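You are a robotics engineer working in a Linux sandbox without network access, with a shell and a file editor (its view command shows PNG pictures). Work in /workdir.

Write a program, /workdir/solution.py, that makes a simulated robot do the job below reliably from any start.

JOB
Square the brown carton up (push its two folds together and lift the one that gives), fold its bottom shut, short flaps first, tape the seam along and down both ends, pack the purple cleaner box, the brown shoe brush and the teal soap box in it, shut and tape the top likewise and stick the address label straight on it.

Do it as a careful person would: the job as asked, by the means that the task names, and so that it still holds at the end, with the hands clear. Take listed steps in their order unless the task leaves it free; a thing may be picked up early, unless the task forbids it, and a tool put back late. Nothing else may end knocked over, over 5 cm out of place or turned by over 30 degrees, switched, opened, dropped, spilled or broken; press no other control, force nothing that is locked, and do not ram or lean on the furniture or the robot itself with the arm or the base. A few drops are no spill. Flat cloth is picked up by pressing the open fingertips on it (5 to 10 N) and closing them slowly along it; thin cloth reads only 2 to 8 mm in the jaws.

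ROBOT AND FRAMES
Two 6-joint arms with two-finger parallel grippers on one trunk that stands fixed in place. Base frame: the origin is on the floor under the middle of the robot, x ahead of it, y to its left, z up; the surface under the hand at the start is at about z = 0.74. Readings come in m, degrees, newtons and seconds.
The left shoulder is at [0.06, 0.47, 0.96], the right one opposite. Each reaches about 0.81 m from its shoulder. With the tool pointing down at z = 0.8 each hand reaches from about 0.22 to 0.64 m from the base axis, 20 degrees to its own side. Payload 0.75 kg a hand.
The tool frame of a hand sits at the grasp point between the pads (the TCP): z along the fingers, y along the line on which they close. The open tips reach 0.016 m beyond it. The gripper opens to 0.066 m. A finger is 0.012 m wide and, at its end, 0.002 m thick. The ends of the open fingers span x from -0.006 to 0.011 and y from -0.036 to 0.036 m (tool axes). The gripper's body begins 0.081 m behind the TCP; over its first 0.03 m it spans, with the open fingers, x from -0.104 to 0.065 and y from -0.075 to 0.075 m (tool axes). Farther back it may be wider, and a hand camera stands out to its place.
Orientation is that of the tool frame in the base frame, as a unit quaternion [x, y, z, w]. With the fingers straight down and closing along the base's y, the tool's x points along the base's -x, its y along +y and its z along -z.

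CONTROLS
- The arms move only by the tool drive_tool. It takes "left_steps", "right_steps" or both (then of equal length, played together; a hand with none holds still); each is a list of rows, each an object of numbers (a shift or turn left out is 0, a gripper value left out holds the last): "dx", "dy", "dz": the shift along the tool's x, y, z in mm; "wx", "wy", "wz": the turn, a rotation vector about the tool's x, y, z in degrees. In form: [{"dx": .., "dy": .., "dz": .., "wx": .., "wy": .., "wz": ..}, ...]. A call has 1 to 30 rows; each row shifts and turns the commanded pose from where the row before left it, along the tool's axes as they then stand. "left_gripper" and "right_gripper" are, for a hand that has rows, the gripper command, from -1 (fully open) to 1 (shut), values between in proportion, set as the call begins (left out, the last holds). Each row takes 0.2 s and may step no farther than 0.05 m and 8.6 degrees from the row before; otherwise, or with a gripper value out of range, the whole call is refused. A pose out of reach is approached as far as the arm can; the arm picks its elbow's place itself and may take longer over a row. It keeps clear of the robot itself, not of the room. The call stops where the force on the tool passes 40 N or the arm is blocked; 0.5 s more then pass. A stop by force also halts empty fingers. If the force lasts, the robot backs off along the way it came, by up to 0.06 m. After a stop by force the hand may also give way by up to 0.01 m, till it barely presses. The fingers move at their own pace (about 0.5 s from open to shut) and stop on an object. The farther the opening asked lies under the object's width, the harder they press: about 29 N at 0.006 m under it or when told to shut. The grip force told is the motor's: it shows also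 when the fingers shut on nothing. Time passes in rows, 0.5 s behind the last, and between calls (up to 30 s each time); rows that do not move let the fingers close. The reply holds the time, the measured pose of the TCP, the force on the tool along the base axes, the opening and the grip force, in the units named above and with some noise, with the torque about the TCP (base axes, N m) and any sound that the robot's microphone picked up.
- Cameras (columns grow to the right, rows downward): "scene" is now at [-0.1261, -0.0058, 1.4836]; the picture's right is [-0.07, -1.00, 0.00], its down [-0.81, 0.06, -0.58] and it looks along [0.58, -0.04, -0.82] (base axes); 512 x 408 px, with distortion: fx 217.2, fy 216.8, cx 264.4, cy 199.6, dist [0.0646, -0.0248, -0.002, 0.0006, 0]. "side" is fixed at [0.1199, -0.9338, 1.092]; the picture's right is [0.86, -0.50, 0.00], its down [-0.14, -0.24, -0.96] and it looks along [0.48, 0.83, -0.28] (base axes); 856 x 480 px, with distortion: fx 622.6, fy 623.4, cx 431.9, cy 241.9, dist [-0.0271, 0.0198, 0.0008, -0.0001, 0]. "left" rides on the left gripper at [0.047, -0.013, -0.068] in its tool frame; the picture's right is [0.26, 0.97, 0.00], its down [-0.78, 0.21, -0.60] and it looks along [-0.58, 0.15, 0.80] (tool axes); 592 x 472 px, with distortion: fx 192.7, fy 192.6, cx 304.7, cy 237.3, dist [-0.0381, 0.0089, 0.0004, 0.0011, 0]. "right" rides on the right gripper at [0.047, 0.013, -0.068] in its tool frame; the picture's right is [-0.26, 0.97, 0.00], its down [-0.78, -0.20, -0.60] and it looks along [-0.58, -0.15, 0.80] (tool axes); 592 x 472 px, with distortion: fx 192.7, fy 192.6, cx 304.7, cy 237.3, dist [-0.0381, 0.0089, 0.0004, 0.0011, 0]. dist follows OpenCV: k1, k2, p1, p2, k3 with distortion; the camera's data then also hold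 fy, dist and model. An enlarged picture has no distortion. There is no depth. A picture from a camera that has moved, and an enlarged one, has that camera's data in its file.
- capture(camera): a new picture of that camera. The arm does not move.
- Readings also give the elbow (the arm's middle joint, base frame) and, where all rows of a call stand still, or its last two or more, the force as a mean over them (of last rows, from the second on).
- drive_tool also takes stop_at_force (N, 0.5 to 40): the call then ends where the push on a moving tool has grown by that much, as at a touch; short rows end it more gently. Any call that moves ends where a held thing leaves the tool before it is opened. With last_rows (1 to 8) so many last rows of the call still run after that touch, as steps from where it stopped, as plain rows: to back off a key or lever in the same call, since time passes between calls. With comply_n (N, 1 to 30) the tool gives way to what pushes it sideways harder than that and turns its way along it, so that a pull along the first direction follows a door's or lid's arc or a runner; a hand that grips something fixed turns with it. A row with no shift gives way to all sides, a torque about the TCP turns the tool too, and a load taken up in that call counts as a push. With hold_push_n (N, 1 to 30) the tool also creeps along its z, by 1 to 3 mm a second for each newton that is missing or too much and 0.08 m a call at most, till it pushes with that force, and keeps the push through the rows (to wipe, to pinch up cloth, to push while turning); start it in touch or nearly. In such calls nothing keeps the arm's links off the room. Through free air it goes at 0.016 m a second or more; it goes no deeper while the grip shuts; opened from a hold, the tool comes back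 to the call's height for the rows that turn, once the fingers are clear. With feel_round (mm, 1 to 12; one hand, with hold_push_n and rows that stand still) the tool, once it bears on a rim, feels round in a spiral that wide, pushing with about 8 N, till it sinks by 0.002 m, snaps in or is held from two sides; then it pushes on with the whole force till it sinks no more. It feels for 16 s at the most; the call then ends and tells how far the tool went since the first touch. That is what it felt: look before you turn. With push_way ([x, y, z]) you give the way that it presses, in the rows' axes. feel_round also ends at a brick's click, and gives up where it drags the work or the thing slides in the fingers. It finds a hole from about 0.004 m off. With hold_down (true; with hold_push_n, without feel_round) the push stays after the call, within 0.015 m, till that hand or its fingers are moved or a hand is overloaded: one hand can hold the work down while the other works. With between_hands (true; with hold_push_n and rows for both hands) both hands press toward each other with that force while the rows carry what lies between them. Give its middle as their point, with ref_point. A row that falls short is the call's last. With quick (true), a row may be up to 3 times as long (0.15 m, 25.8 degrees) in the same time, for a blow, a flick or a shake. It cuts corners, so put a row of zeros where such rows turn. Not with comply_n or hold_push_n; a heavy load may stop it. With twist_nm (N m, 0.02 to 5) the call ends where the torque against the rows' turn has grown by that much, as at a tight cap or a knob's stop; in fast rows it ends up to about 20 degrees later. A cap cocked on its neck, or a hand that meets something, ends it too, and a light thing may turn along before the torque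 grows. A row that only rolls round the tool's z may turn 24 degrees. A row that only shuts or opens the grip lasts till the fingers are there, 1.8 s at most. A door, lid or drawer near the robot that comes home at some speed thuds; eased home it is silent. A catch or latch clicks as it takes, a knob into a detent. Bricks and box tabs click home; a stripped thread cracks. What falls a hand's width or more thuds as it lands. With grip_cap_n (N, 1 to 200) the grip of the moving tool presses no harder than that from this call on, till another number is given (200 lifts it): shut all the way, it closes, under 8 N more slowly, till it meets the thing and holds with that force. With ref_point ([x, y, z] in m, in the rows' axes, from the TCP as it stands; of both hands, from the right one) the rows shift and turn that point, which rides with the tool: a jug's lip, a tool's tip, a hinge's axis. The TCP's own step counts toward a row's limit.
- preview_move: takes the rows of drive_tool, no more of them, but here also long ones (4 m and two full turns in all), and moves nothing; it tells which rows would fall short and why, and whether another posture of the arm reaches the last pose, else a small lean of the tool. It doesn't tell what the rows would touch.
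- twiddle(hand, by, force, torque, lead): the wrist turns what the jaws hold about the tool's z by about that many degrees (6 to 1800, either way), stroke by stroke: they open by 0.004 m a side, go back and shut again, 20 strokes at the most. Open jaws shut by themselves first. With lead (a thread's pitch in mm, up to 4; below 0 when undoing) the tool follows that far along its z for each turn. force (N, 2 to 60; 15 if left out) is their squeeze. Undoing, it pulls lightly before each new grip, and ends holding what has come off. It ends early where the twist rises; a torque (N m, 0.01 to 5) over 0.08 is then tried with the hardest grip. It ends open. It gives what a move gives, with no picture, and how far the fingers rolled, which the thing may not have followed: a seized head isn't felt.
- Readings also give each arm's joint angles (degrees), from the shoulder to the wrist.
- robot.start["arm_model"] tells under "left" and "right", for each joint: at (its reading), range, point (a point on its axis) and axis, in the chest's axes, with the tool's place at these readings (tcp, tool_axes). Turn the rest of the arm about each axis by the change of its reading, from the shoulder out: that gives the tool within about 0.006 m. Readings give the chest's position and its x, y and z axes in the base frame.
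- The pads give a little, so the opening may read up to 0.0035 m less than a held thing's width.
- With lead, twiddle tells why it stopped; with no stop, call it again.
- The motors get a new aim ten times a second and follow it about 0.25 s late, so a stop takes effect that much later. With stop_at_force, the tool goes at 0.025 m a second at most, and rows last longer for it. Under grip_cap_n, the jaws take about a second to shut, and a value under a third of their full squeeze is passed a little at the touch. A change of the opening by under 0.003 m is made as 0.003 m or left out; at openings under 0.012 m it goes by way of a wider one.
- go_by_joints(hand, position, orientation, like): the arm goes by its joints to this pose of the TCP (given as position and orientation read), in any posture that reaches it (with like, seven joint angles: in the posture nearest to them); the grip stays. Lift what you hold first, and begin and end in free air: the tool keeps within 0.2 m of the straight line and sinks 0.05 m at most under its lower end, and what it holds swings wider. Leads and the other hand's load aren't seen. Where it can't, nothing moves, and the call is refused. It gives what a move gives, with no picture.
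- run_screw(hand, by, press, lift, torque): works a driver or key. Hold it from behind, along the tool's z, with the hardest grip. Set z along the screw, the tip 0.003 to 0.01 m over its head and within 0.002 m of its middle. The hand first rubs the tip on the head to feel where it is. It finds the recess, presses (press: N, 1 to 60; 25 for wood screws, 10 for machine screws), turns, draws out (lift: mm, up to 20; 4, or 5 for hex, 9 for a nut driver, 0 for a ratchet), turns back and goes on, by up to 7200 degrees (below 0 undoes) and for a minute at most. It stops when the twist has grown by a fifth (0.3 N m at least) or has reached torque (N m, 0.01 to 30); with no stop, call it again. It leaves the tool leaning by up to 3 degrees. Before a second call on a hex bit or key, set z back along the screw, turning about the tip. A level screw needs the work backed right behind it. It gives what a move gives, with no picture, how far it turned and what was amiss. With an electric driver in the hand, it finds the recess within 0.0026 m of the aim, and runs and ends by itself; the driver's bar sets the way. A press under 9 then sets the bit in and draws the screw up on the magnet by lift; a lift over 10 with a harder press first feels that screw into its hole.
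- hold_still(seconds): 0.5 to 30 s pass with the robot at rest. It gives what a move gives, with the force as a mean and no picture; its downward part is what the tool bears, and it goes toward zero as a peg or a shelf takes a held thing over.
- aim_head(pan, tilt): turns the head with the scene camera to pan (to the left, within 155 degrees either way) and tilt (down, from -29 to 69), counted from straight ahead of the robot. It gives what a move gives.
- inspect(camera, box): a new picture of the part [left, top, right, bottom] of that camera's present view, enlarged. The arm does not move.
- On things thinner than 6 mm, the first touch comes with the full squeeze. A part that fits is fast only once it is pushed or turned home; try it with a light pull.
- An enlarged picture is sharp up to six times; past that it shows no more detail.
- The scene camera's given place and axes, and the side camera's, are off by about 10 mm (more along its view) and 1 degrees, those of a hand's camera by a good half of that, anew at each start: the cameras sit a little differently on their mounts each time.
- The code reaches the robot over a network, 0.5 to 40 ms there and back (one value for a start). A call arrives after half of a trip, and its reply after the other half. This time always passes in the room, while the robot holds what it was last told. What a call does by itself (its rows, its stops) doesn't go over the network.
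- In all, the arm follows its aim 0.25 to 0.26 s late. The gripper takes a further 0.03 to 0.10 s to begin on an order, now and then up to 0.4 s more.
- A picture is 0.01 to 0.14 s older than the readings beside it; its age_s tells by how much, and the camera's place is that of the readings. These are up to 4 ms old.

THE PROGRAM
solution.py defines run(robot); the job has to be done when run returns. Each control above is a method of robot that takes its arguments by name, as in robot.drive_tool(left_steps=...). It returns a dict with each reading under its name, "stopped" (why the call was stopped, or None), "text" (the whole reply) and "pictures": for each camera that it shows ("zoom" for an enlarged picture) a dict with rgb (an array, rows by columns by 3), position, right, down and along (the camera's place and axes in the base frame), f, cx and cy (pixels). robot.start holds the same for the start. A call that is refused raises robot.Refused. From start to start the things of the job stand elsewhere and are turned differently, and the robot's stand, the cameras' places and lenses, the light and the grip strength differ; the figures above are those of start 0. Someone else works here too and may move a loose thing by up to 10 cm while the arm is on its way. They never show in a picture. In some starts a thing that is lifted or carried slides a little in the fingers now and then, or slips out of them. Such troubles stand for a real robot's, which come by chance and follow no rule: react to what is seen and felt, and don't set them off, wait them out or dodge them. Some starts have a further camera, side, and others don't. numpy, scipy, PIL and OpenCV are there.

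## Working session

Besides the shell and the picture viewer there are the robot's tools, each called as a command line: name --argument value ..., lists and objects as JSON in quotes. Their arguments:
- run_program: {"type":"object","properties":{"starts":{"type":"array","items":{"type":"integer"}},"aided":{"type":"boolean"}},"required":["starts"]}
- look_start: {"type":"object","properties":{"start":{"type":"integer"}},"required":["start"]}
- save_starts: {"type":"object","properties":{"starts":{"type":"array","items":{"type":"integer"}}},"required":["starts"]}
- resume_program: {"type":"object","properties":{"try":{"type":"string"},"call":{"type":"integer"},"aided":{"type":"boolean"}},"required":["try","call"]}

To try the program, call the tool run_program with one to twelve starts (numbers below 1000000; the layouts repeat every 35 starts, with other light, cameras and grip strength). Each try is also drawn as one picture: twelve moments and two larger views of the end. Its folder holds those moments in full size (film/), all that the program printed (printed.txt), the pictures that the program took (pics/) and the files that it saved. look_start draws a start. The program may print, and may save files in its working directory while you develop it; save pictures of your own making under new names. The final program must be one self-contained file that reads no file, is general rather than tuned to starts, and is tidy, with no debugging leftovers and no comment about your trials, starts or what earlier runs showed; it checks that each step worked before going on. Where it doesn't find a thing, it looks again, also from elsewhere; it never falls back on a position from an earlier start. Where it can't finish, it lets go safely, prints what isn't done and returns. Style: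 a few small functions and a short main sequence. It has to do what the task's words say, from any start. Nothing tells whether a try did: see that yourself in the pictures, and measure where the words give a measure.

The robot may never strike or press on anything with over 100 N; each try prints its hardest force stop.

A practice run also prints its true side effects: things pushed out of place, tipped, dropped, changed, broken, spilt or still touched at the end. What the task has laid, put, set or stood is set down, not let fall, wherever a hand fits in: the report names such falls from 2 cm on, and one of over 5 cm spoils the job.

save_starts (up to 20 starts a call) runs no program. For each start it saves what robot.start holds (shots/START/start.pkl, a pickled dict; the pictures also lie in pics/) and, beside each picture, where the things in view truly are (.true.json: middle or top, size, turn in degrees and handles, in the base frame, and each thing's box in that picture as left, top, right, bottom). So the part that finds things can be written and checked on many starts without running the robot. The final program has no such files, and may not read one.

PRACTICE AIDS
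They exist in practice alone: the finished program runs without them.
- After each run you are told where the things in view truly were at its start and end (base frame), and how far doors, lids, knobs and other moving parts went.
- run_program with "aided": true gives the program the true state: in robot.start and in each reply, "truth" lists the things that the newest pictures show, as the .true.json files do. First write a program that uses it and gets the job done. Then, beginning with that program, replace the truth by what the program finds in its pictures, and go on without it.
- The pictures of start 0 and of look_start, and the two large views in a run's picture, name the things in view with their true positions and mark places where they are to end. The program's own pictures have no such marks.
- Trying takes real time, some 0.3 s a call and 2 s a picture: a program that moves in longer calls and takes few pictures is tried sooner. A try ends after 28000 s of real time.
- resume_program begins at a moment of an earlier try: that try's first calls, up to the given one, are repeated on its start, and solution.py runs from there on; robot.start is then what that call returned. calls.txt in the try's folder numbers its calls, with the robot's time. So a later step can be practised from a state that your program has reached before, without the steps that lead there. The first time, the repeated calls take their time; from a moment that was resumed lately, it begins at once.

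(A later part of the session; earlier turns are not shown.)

```bash
cd /workdir; cat src/c_view.py src/d_things.py src/e_eyes.py
```

```text
# ------------------------------------------------------------------ pictures

MAT, PALE, DARK, CARD, TAPE, RED, PURPLE, TEAL, WOOD = range(9)
HUES = {MAT: (-.15, .155), PALE: (0, .02), CARD: (.195, -.305), TAPE: (.42, -.72), RED: (1.0, -.05),
        PURPLE: (.1, .52), TEAL: (-.62, .06), WOOD: (.31, -.13)}    # log(red/green), log(blue/green)
WHITE_OVER_MAT = vec(1.77, 1.52, 1.30)


def white_of(rgb, otherwise):
    """How a white surface shows in this picture, judged by the blue mat."""
    r, g, b = cv2.blur(rgb, (5, 5)).reshape(-1, 3).T.astype(float)
    blue = (b > r * 1.17) & (b > g * 1.03) & (g > r * 1.06) & (g < r * 1.45) & (b > 85)
    if blue.mean() < .03:
        return otherwise
    return np.median(np.stack([r, g, b], 1)[blue], 0) * WHITE_OVER_MAT


def disc(radius):
    return cv2.getStructuringElement(cv2.MORPH_ELLIPSE, (2 * max(1, round(radius)) + 1,) * 2)


class View:
    """A picture with its camera and the kind of colour of each pixel."""

    def __init__(self, picture, white=vec(220, 220, 220)):
        self.rgb = picture["rgb"]
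        self.origin = vec(*picture["position"])
        self.axes = np.column_stack([picture[k] for k in ("right", "down", "along")])
        self.focal = vec(picture["f"], picture.get("fy", picture["f"]))
        self.centre = vec(picture["cx"], picture["cy"])
        self.size = vec(*self.rgb.shape[1::-1])
        if picture.get("dist") is not None:
            K = np.array([[self.focal[0], 0, self.centre[0]], [0, self.focal[1], self.centre[1]], [0, 0, 1]])
            self.rgb = cv2.undistort(self.rgb, K, vec(*picture["dist"]))
        self.white = white_of(self.rgb, white)
        colour = (cv2.GaussianBlur(self.rgb.astype(np.float32), (0, 0), .9) + 2) / self.white
        self.light = colour.mean(2)
        self.hue = np.log(colour[..., ::2] / colour[..., 1:2])
        away = [((self.hue - h) ** 2).sum(2) for h in HUES.values()]
        self.kind = np.array(list(HUES))[np.argmin(away, 0)]
        self.kind[(self.kind == WOOD) & (self.light > .45)] = CARD
        for kind, least in ((PALE, .52), (MAT, .34)):
            self.kind[(self.kind == kind) & (self.light < least)] = DARK
        self.kind[self.light < .08] = DARK

    def corrected(self, fix):
        """This view with its camera shifted by fix[:3] and turned by fix[3:]."""
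        view = copy.copy(self)
        view.origin, view.axes = self.origin + fix[:3], turn(fix[3:]) @ self.axes
        return view

    def project(self, points):
        seen = (points - self.origin) @ self.axes
        return seen[..., :2] / np.maximum(seen[..., 2:], .005) * self.focal + self.centre

    def scale(self, point):
        """Pixels to the metre at this point."""
        return self.focal[0] / max((point - self.origin) @ self.axes[:, 2], .03)

    def on_level(self, pixel, z):
        ray = self.axes @ np.append((pixel - self.centre) / self.focal, 1)
        return self.origin + ray * (z - self.origin[2]) / ray[2]

    def sample(self, image, points):
        columns, rows = np.clip(np.round(self.project(points)), 0, self.size - 1).astype(int).T
        return image[rows, columns].T

    def votes(self, pro, contra, fill=0):
        """+1 where the colour speaks for a thing, -1 where against it, 0 where it may be hidden."""
        yes = np.isin(self.kind, pro).astype(np.uint8)
        yes = cv2.morphologyEx(yes, cv2.MORPH_CLOSE, disc(fill)) if fill else yes
        return np.where(yes, 1, -1 * np.isin(self.kind, contra)).astype(np.float32)

    def outline(self, solids):
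        """The silhouette of some convex solids, each given by its corners."""
        mask = np.zeros(self.kind.shape, np.uint8)
        for corners in solids:
            pixels = np.round(np.clip(self.project(corners), -4000, 4000) * 16).astype(np.int32)
            cv2.fillConvexPoly(mask, cv2.convexHull(pixels), 1, cv2.LINE_8, 4)
        return mask

    def score(self, votes, solids):
        return cv2.sumElems(votes * self.outline(solids))[0]


def climb(score, start, steps, rounds=5):
    """Pattern search for the highest score, with steps that halve from round to round."""
    x, best, steps = vec(*start), score(vec(*start)), np.diag(vec(*steps))
    for _ in range(rounds):
        for _ in range(20):
            before = x
            for step in steps:
                for sign in (1, -1):
                    value = score(x + sign * step)
                    if value > best:
                        x, best = x + sign * step, value
                        break
            if x is before:
                break
            stride = x - before
            while (value := score(x + stride)) > best:
                x, best = x + stride, value
        steps = steps / 2
    return x


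def best_shift(votes, template, reach):
    """The shift in pixels, up to reach, at which the template gathers the most votes, and their sum."""
    left, top, width, height = cv2.boundingRect((template != 0).astype(np.uint8))
    if not width:
        return vec(0, 0), 0
    reach = int(reach)
    area = np.pad(votes, reach)[top:top + height + 2 * reach, left:left + width + 2 * reach]
    match = cv2.matchTemplate(area, template[top:top + height, left:left + width].astype(np.float32), cv2.TM_CCORR)
    _, best, _, at = cv2.minMaxLoc(match)
    return vec(*at) - reach, best


# ------------------------------------------------------------------ the things and their shapes

HALF_LENGTH, HALF_WIDTH, FLAP, CARD_THICKNESS = .110, .075, .075, .004
SHORT_HINGE, LONG_HINGE = .042, .046        # from the middle of the walls' height
HALF_TUBE = LONG_HINGE + FLAP


@dataclass(frozen=True)
class Thing:
    """Something on the table: the middle of its footprint, its yaw, its size and its colours."""
    x: float
    y: float
    yaw: float
    size: tuple = (0, 0, 0)
    colours: tuple = ()
    name: str = ""
    yaws = range(-90, 90, 15)               # the ways it may be turned
    background = (MAT, PALE, CARD)          # colours that it is seen against
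    loose = ()                              # what else about it can change

    def at(self, along=0.0, across=0.0, z=TABLE):
        u, w = heading(self.yaw)
        return vec(self.x, self.y, z) + u * along + w * across

    def place(self, points):
        return points @ rot_z(self.yaw).T + self.at()

    def moved(self, by):
        return replace(self, x=self.x + by[0], y=self.y + by[1])

    def is_at(self, other, distance, angle):
        return math.hypot(self.x - other.x, self.y - other.y) < distance and abs(self.yaw - other.yaw) < angle

    def toward(self, other, part):
        return replace(self.moved((other.at() - self.at()) * part), yaw=self.yaw + (other.yaw - self.yaw) * part)

    def solids(self):
        length, width, height = self.size
        return [self.place(cuboid((-length / 2, length / 2), (-width / 2, width / 2), (0, height)))]

    def points(self):
        """Points all over the block that it takes up."""
        sides = [np.linspace(-side / 2, side / 2, 2 + int(side / .012)) for side in self.size]
        return self.place(cuboid(*sides) + UP * self.size[2] / 2)

    def distance(self, points):
        """How far the nearest of these points is from its footprint; below 0 inside."""
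        out = np.abs((points - self.at()) @ rot_z(self.yaw))[:, :2] - vec(*self.size[:2]) / 2
        return (np.linalg.norm(np.maximum(out, 0), axis=1) + np.minimum(out.max(1), 0)).min(initial=1.0)


def tube(shear, upper, lower):
    """The carton's walls and flaps round its middle, z along its opening. Flaps: near, far, left, right."""
    u, across = vec(1, 0, 0), vec(cos(shear), sin(shear), 0)
    end_out, side_out = vec(sin(shear), -cos(shear), 0), vec(0, 1, 0)
    walls = [(-u * HALF_LENGTH, across * HALF_WIDTH, -end_out, SHORT_HINGE),
             (u * HALF_LENGTH, across * HALF_WIDTH, end_out, SHORT_HINGE),
             (across * HALF_WIDTH, u * HALF_LENGTH, side_out, LONG_HINGE),
             (-across * HALF_WIDTH, u * HALF_LENGTH, -side_out, LONG_HINGE)]
    half, solids = CARD_THICKNESS / 2, []
    for (inner, span, out, hinge), *angles in zip(walls, upper, lower):
        middle = inner + out * half
        solids.append(middle + CORNERS @ [span, out * half, UP * hinge])
        for end, angle in zip((UP, -UP), angles):
            way, normal = end * cos(angle) - out * sin(angle), end * sin(angle) + out * cos(angle)
            solids.append(middle + end * hinge + way * FLAP / 2 + CORNERS @ [span * .985, normal * half, way * FLAP / 2])
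    return solids


@dataclass(frozen=True)
class Sleeve(Thing):
    """The carton lying on its front wall, placed by that wall; shear is 2 when flat and 90 when square."""
    colours: tuple = (CARD,)
    name: str = "carton"
    shear: float = 2.0
    yaws = range(-140, -39, 10)

    @property
    def loose(self):
        return ("shear",) if self.shear > 2 else ()

    def centre(self):
        return self.at(HALF_WIDTH * cos(self.shear), 0, TABLE + CARD_THICKNESS + HALF_WIDTH * sin(self.shear))

    def solids(self):
        return [s @ (rot_z(self.yaw) @ rot_x(90)).T + self.centre() for s in tube(self.shear, (0,) * 4, (0,) * 4)]

    def flat(self):
        """The block that it takes up when flat."""
        return Thing(*self.at(HALF_WIDTH)[:2], self.yaw, (2 * (HALF_LENGTH + HALF_WIDTH), 2 * HALF_TUBE, .013))


@dataclass(frozen=True)
class Box(Thing):
    """The carton with an end up: on its open top flaps (legs), or on its shut bottom. Flaps fold in up to 90."""
    size: tuple = (.228, .158, .096)
    colours: tuple = (CARD, TAPE)
    name: str = "carton"
    legs: bool = True
    near: float = 0.0
    far: float = 0.0
    left: float = 0.0
    right: float = 0.0
    yaws = range(-130, 50, 10)

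    @property
    def loose(self):
        return tuple(flap for flap in ("near", "far", "left", "right") if getattr(self, flap) < 80)

    @property
    def middle(self):
        return TABLE + LONG_HINGE + (FLAP if self.legs else .001)

    @property
    def top(self):
        return self.middle + LONG_HINGE + CARD_THICKNESS / 2

    def solids(self):
        parts = tube(90, (self.near, self.far, self.left, self.right), (0 if self.legs else 90,) * 4)
        return [self.place(s + UP * (self.middle - TABLE)) for s in parts]

    def on_flap(self, flap, angle, radius, off):
        """A point this far from an upper flap's hinge and off its outer face, and the way that the flap folds."""
        u, w = heading(self.yaw)
        inward = {"near": u, "far": -u, "left": -w, "right": w}[flap]
        half, hinge = (HALF_LENGTH, SHORT_HINGE) if flap in ("near", "far") else (HALF_WIDTH, LONG_HINGE)
        way, normal = UP * cos(angle) + inward * sin(angle), UP * sin(angle) - inward * cos(angle)
        return self.at(z=self.middle + hinge) - inward * half + way * radius + normal * off, inward


GUN_HEIGHT = .029                           # of its middle plane, as it lies on its side
ROLLER = vec(.1415, -.0505, 0)              # gun axes: x to the nose, y to the roll's side, z out of the roll
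GUN_GRIP = vec(-.044, -.0176, -.005)
HANDLE = cuboid((-.151, -.025), (-.0262, -.0102), (-.014, .018))
ROLL = cylinder(.037, .007, .053, (-.023, .025))
HUB = cylinder(.037, .007, .0365, (.026,))
NOSE = cylinder(*ROLLER[:2], .0125, (-.023, .025))
BAND = np.vstack([NOSE, ROLL[[21, 51]]])


@dataclass(frozen=True)
class Gun(Thing):
    colours: tuple = (TAPE, RED)
    name: str = "tape gun"
    yaws = range(-180, 180, 12)

    def solids(self):
        return [self.place(part + UP * GUN_HEIGHT) for part in (HANDLE, ROLL)]

    def points(self):
        handle = np.vstack(np.linspace(HANDLE[:4], HANDLE[4:], 12))
        return self.place(np.vstack([handle, ROLL, NOSE]) + UP * GUN_HEIGHT)


@dataclass(frozen=True)
class Label(Thing):
    size: tuple = (.09, .06, .075)          # its height is that at which it lies
    colours: tuple = (PALE,)
    name: str = "label"
    yaws = range(-50, 51, 10)
    background = (MAT, CARD, DARK)

    def solids(self):
        return [super().solids()[0][1::2]]

    def with_feeder(self):
        """Points all over the label and the feeder that it sticks out of."""
        feeder = Thing(*self.at(.038)[:2], self.yaw, (.118, .12, .075))
        return np.vstack([self.points(), feeder.points()])


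@dataclass(frozen=True)
class Brush(Thing):
    def solids(self):
        """Only its wooden back shows clearly."""
        return [self.place(cuboid((-.05, .05), (-.0175, .0175), (0, .018)))]


CLEANER = Thing(.4, .15, 0, (.135, .042, .042), (PURPLE,), "cleaner box")
BRUSH = Brush(.4, .15, 0, (.104, .04, .033), (WOOD,), "shoe brush")
SOAP = Thing(.4, .15, 0, (.07, .045, .028), (TEAL,), "soap box")


def hand_clearance(pose, width, points):
    """How far the nearest of these points is from the hand with this opening; below 0 inside."""
    x, y, z = ((points - pose[0]) @ pose[1]).T
    taper = np.clip((.016 - z) / .055, 0, 1)
    fingers = np.max([np.abs(x - .002) - .006 - .02 * taper, np.abs(y) - width / 2 - .002 - .023 * taper, z - .016], 0)
    rail = np.max([np.abs(x) - .03, np.abs(y) - .075, z + .081, -.11 - z], 0)
    cameras = np.max([x - .062, -.11 - x, np.abs(y) - .03, z + .072, -.145 - z], 0)
    return np.min([fingers, rail, cameras], initial=1.0)


# ------------------------------------------------------------------ finding things

FINGER = {side: np.array([(x, side * y, z) for z, xs, ys in ((.016, (-.0013, .0087), (0,)),
                                                             (-.014, (-.012, .0137), (.002, .014)))
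                          for x in xs for y in ys]) + vec(0, side * OPEN / 2, 0) for side in (1, -1)}


def middle_of(thing):
    corners = np.vstack(thing.solids())
    return (corners.min(0) + corners.max(0)) / 2


def votes_for(view, thing):
    contra = [kind for kind in thing.background if kind not in thing.colours]
    return view.votes(thing.colours, contra, .004 * view.scale(middle_of(thing)))


def ringed(view, thing):
    """A template that is +1 on the thing's silhouette and -1 on a ring round it."""
    mask = view.outline(thing.solids())
    return 2.0 * mask - cv2.dilate(mask, disc(min(.009 * view.scale(middle_of(thing)), 15)))


def fitted(view, guess):
    """The thing near this guess whose silhouette fits the picture best."""
    votes, names = votes_for(view, guess), ("x", "y", "yaw") + guess.loose
    start = vec(*(getattr(guess, name) for name in names))

    def thing(values):
        return replace(guess, **dict(zip(names, values.tolist())))

    def score(values):
        return view.score(votes, thing(values).solids()) - 3 * np.abs(values - start)[3:].sum()

    return thing(climb(score, start, (.006, .006, 3) + (8,) * len(guess.loose)))


def searched(view, guess, reach):
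    """The best place and yaw for a thing within this distance of the guess."""
    votes, middle, found = votes_for(view, guess), middle_of(guess), []
    for yaw in guess.yaws:
        thing = replace(guess, yaw=yaw)
        shift, score = best_shift(votes, ringed(view, thing), min(reach * view.scale(middle), 400))
        found.append((score, thing.moved(view.on_level(view.project(middle) + shift, middle[2]) - middle)))
    best = [fitted(view, thing) for _, thing in sorted(found, key=lambda item: -item[0])[:2]]
    return max(best, key=lambda thing: agreement(view, thing))


def agreement(view, thing):
    """1 where the picture shows just this silhouette, near 0 or below where it does not bear it out."""
    votes, template = votes_for(view, thing), ringed(view, thing)
    pixels = view.project(np.vstack(thing.solids()))
    inside, ring = votes[template > 0], votes[template < 0]
    if (pixels < 0).any() or (pixels > view.size).any() or not len(ring) or (inside > 0).mean() < .3:
        return -1.0
    return 1 - 4 * (inside < 0).sum() / (inside != 0).sum() - 1.5 * (ring > 0).mean()


def fingertips(view, pose, reach):
    """Those of the two open fingertips that show clearly: each one's place in the tool's frame, and its pixel."""
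    votes = np.where(view.kind == DARK, 1, -1).astype(np.float32)
    tips = {side: FINGER[side][:2].mean(0) for side in FINGER}
    scale, templates = view.scale(pose[0]), {}
    for side, tip in tips.items():
        window = np.zeros(view.kind.shape, np.uint8)
        cv2.circle(window, np.int32(view.project(pose[0] + pose[1] @ tip)).tolist(), int(.015 * scale), 1, -1)
        templates[side] = window * (2.0 * view.outline([FINGER[side] @ pose[1].T + pose[0]]) - 1)
    rough, _ = best_shift(votes, sum(templates.values()), reach * scale)
    found = []
    for side, template in templates.items():
        shift, score = best_shift(votes, np.roll(template, rough[::-1].astype(int), (0, 1)), .007 * scale)
        if score > .8 * np.abs(template).sum():
            found.append((tips[side], view.project(pose[0] + pose[1] @ tips[side]) + rough + shift))
    return found


def mount_of(reply, hand):
    """The pose of a hand's camera in the tool's frame."""
    view, R = View(reply["pictures"][hand]), Rotation.from_quat(reply[f"{hand}_orientation"]).as_matrix()
    return R.T @ (view.origin - reply[f"{hand}_position"]), R.T @ view.axes


class Eyes:
    """The head camera, held still, and the cameras on the hands."""

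    def __init__(self, rig):
        self.rig, self.robot, self.fix = rig, rig.robot, np.zeros(6)
        self.mount = {hand: mount_of(rig.robot.start, hand) for hand in SIDE}
        self.robot.aim_head(pan=0, tilt=52)
        self.whole = View(self.robot.capture(camera="scene")["pictures"]["scene"])

    def look(self, point, radius):
        """An enlarged picture of the surroundings of a point."""
        whole = self.whole
        half = whole.size * min(.5, radius * whole.scale(point) / whole.size[0])
        middle = np.clip(whole.project(point), half, whole.size - half)
        reply = self.robot.inspect(camera="scene", box=np.r_[middle - half, middle + half].astype(int).tolist())
        return View(reply["pictures"]["zoom"], whole.white).corrected(self.fix)

    def from_hand(self, hand):
        view, (p, R) = View(self.robot.capture(camera=hand)["pictures"][hand], self.whole.white), self.rig.pose(hand)
        view.origin, view.axes = p + R @ self.mount[hand][0], R @ self.mount[hand][1]
        return view

    def views(self, thing):
        """Pictures that may show a thing: a close one, a wide one, and what the hands see."""
        radius = np.ptp(np.vstack(thing.solids()), axis=0).max() * .65 + .11
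        yield self.look(middle_of(thing), radius)
        yield self.look(middle_of(thing), .55)
        for hand in SIDE:
            yield self.from_hand(hand)

    def find(self, guess, reach=.3):
        """The thing as it is now; it is looked for where it was, then all round, then from the hands."""
        for number, view in enumerate(self.views(guess)):
            thing = fitted(view, guess)
            if agreement(view, thing) < .7:
                thing = max(thing, searched(view, guess, reach), key=lambda t: agreement(view, t))
            if agreement(view, thing) > .45:
                closer = next(self.views(thing)) if number else view
                again = fitted(closer, thing)
                return again if agreement(closer, again) > .45 else thing
        raise Failed(f"the {guess.name} is not to be seen")


def gun_in_tool(sag, skew, *shift):
    """The gun's pose in the tool's frame, once it has sagged about the jaws' axis and slewed between them."""
    axes = rot_y(-sag) @ rot_x(180) @ rot_z(-skew)
    return vec(*shift) - axes @ GUN_GRIP, axes


def held_gun(view, pose):
    """The place of the roller and the gun's axes in the tool's frame, as the hand's camera shows them."""
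    reddish = (view.hue[..., 0] > .2) & (view.hue.sum(2) > .17) & (view.light > .06)
    red = np.where(reddish, 1, -1).astype(np.float32)
    whole = np.maximum(red, view.votes((TAPE,), (MAT, PALE)))

    def parts(values, *solids):
        p, R = gun_in_tool(*values)
        return [(solid @ R.T + p) @ pose[1].T + pose[0] for solid in solids]

    def score(values):
        return view.score(red, parts(values, HANDLE, HUB)) + .3 * view.score(whole, parts(values, ROLL))

    rough = sorted(itertools.product(range(-15, 66, 5), (-5, 3, 11), (-.01, .005, .02), (0,), (.006,)), key=score)
    best = max((climb(score, start, (2, 2, .003, .001, .002)) for start in rough[-4:]), key=score)
    p, R = gun_in_tool(*best)
    return p + R @ ROLLER, R


def lined_up(view, pose, held):
    """The held gun, shifted and swung sideways till it matches the head camera's picture."""
    roller, axes = pose[0] + pose[1] @ held[0], pose[1] @ held[1]
    seen = np.where(view.kind == DARK, 0, np.clip((view.hue[..., 0] - .26) / .05, -1, 1)).astype(np.float32)
    area = (.01 * view.scale(roller)) ** 2

    def gun(x):
        return roller + axes[:, 2] * x[0], axes @ rot_y(x[1])

    def score(x):
        p, R = gun(x)
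        solids = [(solid - ROLLER) @ R.T + p + view.axes[:, 1] * x[2] for solid in (HANDLE, ROLL, HUB, BAND)]
        return view.score(seen, solids) / area - (x[2] / .005) ** 2

    p, R = gun(climb(score, (0, 0, 0), (.006, 2, .004), 4))
    return pose[1].T @ (p - pose[0]), pose[1].T @ R
```

```bash
cd /workdir; cat src/g_job.py src/h_goods.py src/i_erect.py
```

```text
# ------------------------------------------------------------------ the table and what stands on it

class Job:
    """The robot, and what is known of the things."""

    def __init__(self, robot):
        self.robot, self.rig = robot, Rig(robot)
        self.eyes = Eyes(self.rig)
        self.edge = self.clutter = self.label = self.gun = self.gun_place = self.carton = None
        self.goods = {}                     # those that still lie on the table
        self.put_back = None                # how to be rid of what the hands hold

    def find_carton(self, guess=None):
        self.carton = self.eyes.find(guess or self.carton)
        return self.carton

    def approach(self, thing, hover, **how):
        """Brings the hands to hover(thing) and returns the thing as seen then; follows it if it was moved."""
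        for _ in range(4):
            self.rig.swing(hover(thing), **how)
            before, thing = thing, self.eyes.find(thing)
            if thing.is_at(before, .012, 8):
                return thing
        raise Failed(f"the {thing.name} does not stay put")

    def obstacles(self, but):
        """Points on everything on the table but this thing."""
        carton = self.carton.flat() if isinstance(self.carton, Sleeve) else self.carton
        things = [thing for thing in (carton, *self.goods.values()) if thing.name != but.name]
        return np.vstack([self.clutter, self.label.with_feeder(), *(thing.points() for thing in things)])


def front_edge(view):
    """The x at which the table begins: there the mat begins, and is brighter than its own front face."""
    xs = np.arange(.17, .42, .003)
    grid = cuboid(xs, np.arange(-.44, .06, .02), (TABLE,))
    on_mat, light = (view.sample(image, grid).reshape(len(xs), -1) for image in (view.kind == MAT, view.light))
    first = xs[np.argmax(on_mat.mean(1) > .3)]
    level = np.percentile(light, 25, axis=1)
    return xs[2:-2][np.argmax((level[4:] - level[:-4]) * (np.abs(xs[2:-2] - first - .005) < .018))]


def clutter_in(view, edge):
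    """Points over those parts of the left side of the table that are not bare."""
    covered = cv2.morphologyEx(1 - np.isin(view.kind, (MAT, PALE)).astype(np.uint8), cv2.MORPH_OPEN, disc(3))
    grid = cuboid(np.arange(edge + .02, .66, .01), np.arange(.2, .8, .01), (TABLE,))
    return grid[(view.sample(covered, grid) > 0) & np.isin(view.sample(view.kind, grid), (TEAL, DARK, TAPE, RED))]


def survey(job):
    rig, eyes = job.rig, job.eyes
    calibrate_mount(eyes, RIGHT)
    for hand in SIDE:
        rig.jump(hand, REST[hand])
    rig.grip(dict.fromkeys(SIDE, OPEN))
    calibrate_mount(eyes, RIGHT)
    calibrate(rig, eyes)
    rig.swing(REST)
    left, middle, right = (eyes.look(vec(.45, y, TABLE), .44) for y in (.45, .1, -.33))
    job.edge = front_edge(right)
    job.clutter = clutter_in(left, job.edge) + UP * .04
    job.label = eyes.find(searched(middle, Label(.57, .1, 0), .25))
    job.goods = {good.name: eyes.find(searched(middle, good, .3)) for good in (CLEANER, BRUSH, SOAP)}
    job.gun = job.gun_place = eyes.find(searched(right, Gun(.45, -.45, 0), .3))
    job.find_carton(searched(right, Sleeve(.45, -.15, -90), .3))


def squaring_spot(job):
    """Where the flat carton lies well for both hands, clear of the gun."""
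    gun = job.gun.points()
    for y in np.arange(-.11, .1, .01):
        spot = Sleeve(job.edge + .105, y, -90)
        hand = at_fold(spot, RIGHT, 35, .28, -.005)
        if spot.flat().distance(gun) > .025 and hand_clearance(hand, OPEN, gun) > .015:
            break
    return spot


def work_spot(job, legs):
    """Where the carton stands on its top flaps or on its bottom: in reach of both hands, clear of the feeder."""
    obstacles = np.vstack([job.obstacles(job.carton), job.gun.points()])
    grip, axes = gun_in_tool(40, 0, 0, 0, .006)

    def margin(box):
        turning = spit(box, box.middle - TABLE, 0, .08) if legs else spit(box, .054, 180, .08)
        left = [turning[LEFT], spit(box, .195, 90, .066)[LEFT], folding(box, 100)[LEFT]]
        left += [on_long_flaps(box)[LEFT]] if legs else [packing_pose(box, good) for good in (CLEANER, SOAP)]
        right = [rolling(box, (grip + axes @ ROLLER, axes), *place) for place in ((.116, .026, 0), (-.14, .02, 68))]
        gun_lane = Thing(*box.at(.135)[:2], box.yaw, (.1, .08, 0))
        return min(.025, *(spare_reach(LEFT, pose) for pose in left), *(spare_reach(RIGHT, pose) for pose in right),
                   *(hand_clearance(pose, OPEN, obstacles) for pose in turning.values()), box.distance(obstacles) - .005,
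                   legs + min(gun_lane.distance(obstacles), hand_clearance(label_pinch(job.label), .03, box.points())))

    yaws = np.arange(-12, np.interp(job.edge, (.23, .33), (-25, -34)), -4)
    spots = [Box(job.edge + .108, y, yaw, legs=legs) for y in np.arange(-.11, .02, .02) for yaw in yaws]
    return max(spots, key=lambda box: margin(box) - abs(box.yaw + 20) * 2e-4 - abs(box.y + .05 + .03 * legs) * .02)


# ------------------------------------------------------------------ the goods

PACKING = {     # its place along and across the carton; the hand's lean and shift along it, and its tilt to the side
    CLEANER.name: ((0, -.041), (15, 0), 15),
    BRUSH.name: ((-.048, .017), (0, .016), 0),
    SOAP.name: ((.056, .017), (28, -.012), 0)}
CARRY = .15


def holding(good, lean, shift, tilt=0):
    """The left hand across one of the goods."""
    u = heading(good.yaw)[0]
    tips = good.at(shift, 0, TABLE + (.016 if good.size[2] > .04 else .006 + .008 * sin(lean)))
    return by_tip(tips, turn(-u * tilt) @ frame(tilted(u, lean), -u))


def opening_for(good):
    return min(good.size[1] + .018, OPEN)


def grasp_room(good, hold, obstacles):
    """The clearance of the open hand on its way down to this grasp; below 0 if it can't be had."""
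    pose = holding(good, *hold)
    if not reachable(LEFT, pose) or not reachable(LEFT, leaning(LEFT, shifted(pose, UP * CARRY))):
        return -1.0
    return min(hand_clearance(shifted(pose, UP * up), opening_for(good), obstacles) for up in (0, .025, .05))


def best_grasp(job, good, holds):
    """Of these holds, taken from either end, the first with enough room: its room, the thing so turned, the hold."""
    obstacles = job.obstacles(good)
    ends = [replace(good, yaw=wrap(good.yaw + 45 + half) - 45) for half in (0, 180)]
    ends.sort(key=lambda end: abs(end.yaw + 45))
    return max(((min(grasp_room(end, hold, obstacles), .005), end, hold) for hold in holds for end in ends),
               key=lambda grasp: grasp[0])


def any_grasp(job, good):
    shifts = (0, good.size[0] / 4, -good.size[0] / 4)
    return best_grasp(job, good, [(lean, shift) for shift in shifts for lean in (0, 15, 28)])


def take_good(job, good, choose):
    """Picks a thing up with the grasp that choose(thing) gives; returns the thing as it lay, and the hold."""
    rig = job.rig

    def hover(thing):
        _, end, hold = choose(thing)
        return raised({LEFT: holding(end, *hold)}, .11)

    job.goods[good.name] = job.approach(good, hover, jaws={LEFT: opening_for(good)})
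    clearance, good, hold = choose(job.goods[good.name])
    if clearance < 0:
        raise Failed(f"there is no room for the hand round the {good.name}")
    grasp = {LEFT: holding(good, *hold)}
    rig.swing(raised(grasp, .045), settle=True)
    rig.move(grasp, step=.015, settle=True)
    rig.take([LEFT], good.size[1] * .55, good.size[1] + .006)
    job.put_back = lambda: set_down(job, good, grasp)
    rig.move(raised(grasp, .04), raised(grasp, CARRY), step=.03)
    return good, hold


def set_down(job, good, place, slack=.018):
    rig = job.rig
    rig.swing(raised(place, CARRY))
    rig.move(raised(place, .035), step=.025, settle=True)
    rig.move(place, step=.006)
    if not rig.holds() or rig.lag(LEFT) > .02:
        raise Failed(f"the {good.name} did not get to its place")
    job.put_back = None
    rig.grip({LEFT: min(rig.width(LEFT) + slack, OPEN)})
    rig.move(backed(place, .05), raised(backed(place, .09), .07), step=.03)


def parking_spot(job, good, hold):
    """A free place to the left of the work, from which the thing can be taken for packing."""
    obstacles = job.obstacles(good)
    left_hand = Thing(*squaring_spot(job).at(-.21)[:2], 0, (.13, .21, 0))
    places = itertools.product(np.arange(job.edge + .05, .58, .02), np.arange(.26, .76, .01), (0, -90, 90))
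    for x, y, yaw in sorted(places, key=lambda p: math.hypot(p[0] - .4, p[1] - .25) + abs(p[2] + 45) / 3000):
        spot = replace(good, x=x, y=y, yaw=yaw)
        points = spot.points()
        if (np.all(points.min(0)[:2] > (job.edge + .025, .24)) and left_hand.distance(points) > 0
                and spot.distance(obstacles) > .03
                and min(grasp_room(spot, how, obstacles) for how in (hold, PACKING[good.name][1])) > .008):
            return spot
    raise Failed(f"there is no free place for the {good.name}")


def draw_out(job, good):
    """Draws a thing that the jaws can't get round away from the label feeder, with a fingertip on its top."""
    rig, away = job.rig, -heading(job.label.yaw)[0]

    def on_top(thing):
        return {LEFT: leaning(LEFT, by_tip(thing.at(z=TABLE + thing.size[2]), frame(tilted(-away, 13), away)))}

    good = job.approach(good, lambda thing: raised(backed(on_top(thing), .09), away * .02), jaws={LEFT: 0})
    rig.move(backed(on_top(good), .02), step=.02, settle=True)
    pressed = raised(on_top(good), rig.touch(on_top(good))[LEFT])
    drawn = raised(pressed, away * (.035 + good.size[0] / 2))
    rig.move(pushing(pressed, -7 * UP), pushing(drawn, -7 * UP), step=.01)
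    rig.move(raised(drawn, .12))
    job.goods[good.name] = job.eyes.find(good.moved(away * .05))


def park(job, name):
    good = job.goods[name] = job.eyes.find(job.goods[name])
    if any_grasp(job, good)[0] < .002:
        draw_out(job, good)
    good, hold = take_good(job, job.goods[name], lambda thing: any_grasp(job, thing))
    spot = parking_spot(job, good, hold)
    set_down(job, good, raised({LEFT: holding(spot, *hold)}, .001))
    job.goods[name] = spot


def clear_table(job):
    """Moves the goods out of the way of the carton, the most accessible first."""
    waiting = list(job.goods)
    while waiting:
        name = max(waiting, key=lambda name: any_grasp(job, job.goods[name])[0])
        attempt(job, park, name)
        waiting.remove(name)


def packing_pose(box, good):
    (along, across), hold, tilt = PACKING[good.name]
    spot = replace(good, x=box.at(along, across)[0], y=box.at(along, across)[1], yaw=box.yaw)
    return shifted(holding(spot, *hold, tilt), UP * (.01 + .02 * sin(tilt)))


def pack(job, name):
    hold = PACKING[name][1]
    if best_grasp(job, job.goods[name], [hold])[0] < .002:
        park(job, name)
    good, _ = take_good(job, job.goods[name], lambda thing: best_grasp(job, thing, [hold]))
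    job.rig.move(raised({LEFT: job.rig.goal(LEFT)}, .05))
    set_down(job, good, {LEFT: leaning(LEFT, packing_pose(job.find_carton(), good), .598)}, slack=.009)
    del job.goods[name]


# ------------------------------------------------------------------ squaring the carton and standing it up

def both(pose_of):
    return {hand: pose_of(hand) for hand in SIDE}


def pressing_flat(sleeve):
    u, v = heading(sleeve.yaw)
    return {RIGHT: leaning(RIGHT, by_tip(sleeve.at(.085, 0, TABLE + .013), frame(-UP, -v)))}


def slide_flat(job):
    """Slides the flat carton to where both folds are free, with the open fingertips pressed on it."""
    rig, spot = job.rig, squaring_spot(job)
    for _ in range(4):
        if job.find_carton().is_at(spot, .012, 8):
            return
        sleeve = job.approach(job.carton, lambda s: raised(pressing_flat(s), .1), jaws={RIGHT: OPEN})
        clear_of_feeder = replace(sleeve.toward(spot, .3), x=spot.x + (sleeve.x - spot.x) * .3)
        rig.move(raised(pressing_flat(sleeve), .025))
        lift = rig.touch(pressing_flat(sleeve))[RIGHT]
        rig.move(*(pushing(raised(pressing_flat(s), lift), -10 * UP) for s in (sleeve, clear_of_feeder, spot)), step=.015)
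        rig.move(raised(pressing_flat(spot), .14))
        job.carton = spot
    if not job.find_carton().is_at(spot, .025, 10):
        raise Failed("the flat carton does not slide to its place")


def at_fold(sleeve, hand, tilt, along, height):
    """The shut left fingers, or the lower of the open right ones, pointing at a fold of the lying carton."""
    u, v = heading(sleeve.yaw)
    R = frame(tilted(SIDE[hand] * u, tilt), -v)
    return by_tip(sleeve.at(along, 0, TABLE + height) + R[:, 1] * (OPEN / 2 if hand == RIGHT else 0), R)


def shearing(sleeve, shear, lift, slack=0.0):
    """The left hand as a stop at one fold, and the right one on the arc of the fold that gives."""
    tilt, along, height = (np.interp(shear, (18, 40, 60, 90, 100, 108, 124), values) for values in (
        (40, 40, 45, 62, 62, 62, 62), (-.104, -.109, -.114, -.114, -.12, -.17, -.28),
        (.002, .002, .004, .03, .03, .07, .14)))
    radius, press = np.interp(shear, (15, 60), (.15, .146)) + slack, np.interp(shear, (15, 40, 70), (.01, .006, .002))
    return {LEFT: at_fold(sleeve, LEFT, tilt, along - slack, height + lift[LEFT]),
            RIGHT: at_fold(sleeve, RIGHT, 35, HALF_LENGTH + radius * cos(shear) - press,
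                           .004 + radius * sin(shear) + lift[RIGHT])}


def beside_folds(sleeve, height):
    return {LEFT: at_fold(sleeve, LEFT, 40, -.128, height), RIGHT: at_fold(sleeve, RIGHT, 35, .278, height)}


def square_up(job):
    """Pushes the folds together, lifts the right one, and bends the carton past square, as it springs back."""
    rig = job.rig
    if job.find_carton(replace(job.carton, shear=job.carton.shear + 1)).shear < 12:
        job.carton = replace(job.carton, shear=2)
        slide_flat(job)
    sleeve = job.approach(job.carton, lambda s: beside_folds(s, .1), jaws={LEFT: 0, RIGHT: OPEN})
    rig.move(beside_folds(sleeve, .025))
    lift, first = rig.touch(beside_folds(sleeve, 0)), min(sleeve.shear, 80)
    rig.move(beside_folds(sleeve, .012 + .15 * sin(first - 2)) | {LEFT: beside_folds(sleeve, .01)[LEFT]}, step=.02)
    rig.move(shearing(sleeve, first, lift, .02), step=.015, settle=True)
    rig.move(*(shearing(sleeve, first + more, lift) for more in (0, 5, 10, 16, 23)), step=.007)
    if rig.lag(LEFT) + rig.lag(RIGHT) > .026:
        raise Failed("the folds do not give")
    job.carton = replace(sleeve, shear=60)
    rig.move(*(shearing(sleeve, shear, lift) for shear in range(36, 141, 8) if shear > first + 23), step=.018)
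    rig.wait(12)
    rig.move(*({RIGHT: shearing(sleeve, shear, lift, slack)[RIGHT]} for shear, slack in (
        (128, .014), (115, .024), (100, .03), (85, .04), (65, .09))), step=.025)
    if not 80 < job.find_carton(replace(sleeve, shear=90)).shear < 104:
        raise Failed("the carton is not square")


def pinching(pivot, yaw, upright, dip, back=0.0):
    """Both hands on the short bottom flaps of the carton, turned up so far about the far edge of its front wall."""
    u, v, up = (rot_z(yaw) @ rot_x(-upright)).T
    middle, way = pivot - v * (HALF_TUBE + .095 + back) + up * (.079 + back), v * cos(dip) - up * sin(dip)
    return both(lambda hand: by_tip(middle - SIDE[hand] * u * .112, frame(way + SIDE[hand] * u * .2, -up)))


def far_edge(sleeve):
    return sleeve.at(HALF_WIDTH * cos(sleeve.shear), HALF_TUBE)


def standing(sleeve, spot, dip, part):
    """The hands part of the way to standing the carton at this spot; it rocks upright from there."""
    pivot = far_edge(sleeve) * (1 - part) + spot.at(0, -.079) * part + UP * .025
    return pinching(pivot, sleeve.toward(spot, part).yaw, 79 * part, dip)


def best_dip(sleeve, spot):
    """How steeply the hands are to point down: enough to keep off the robot's platform, and within their reach."""
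    def margin(dip):
        poses = [*pinching(far_edge(sleeve), sleeve.yaw, 0, dip).items(), *standing(sleeve, spot, dip, 1).items()]
        return min(.012, *(min(off_platform(pose), spare_reach(hand, pose)) for hand, pose in poses))

    return max(range(24, 66, 2), key=margin)


def stand_up(job):
    """Stands the carton on its top flaps."""
    rig, spot = job.rig, Box(job.edge + .105, 0, -90)
    if isinstance(job.carton, Box):
        return

    def before_flaps(sleeve, back):
        return pinching(far_edge(sleeve), sleeve.yaw, 0, best_dip(sleeve, spot), back)

    rig.move({hand: shifted(pose, UP * max(0, 1.0 - pose[0][2])) for hand, pose in rig.poses().items()})
    sleeve = job.approach(job.carton, lambda s: raised(before_flaps(s, .035), .12), jaws=dict.fromkeys(SIDE, .04))
    rig.move(before_flaps(sleeve, .035), settle=True)
    rig.move(before_flaps(sleeve, 0), step=.012, settle=True)
    rig.take(SIDE, .001, .014)
    dip = best_dip(sleeve, spot)
    path = [standing(sleeve, spot, dip, part) for part in np.linspace(0, 1, 7)]
    job.put_back = lambda: rig.move(path[0], raised(path[0], -.02), step=.02)
    rig.move(*path, step=.025, settle=True)
    job.put_back, job.carton = None, spot
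    with suppress(Stopped):
        rig.move(raised(path[-1], -.022), step=.005)
    rig.grip(dict.fromkeys(SIDE, .04))
    rig.move(raised(standing(sleeve, spot, min(dip, 36), 1), .045), step=.02)
    job.find_carton()
```

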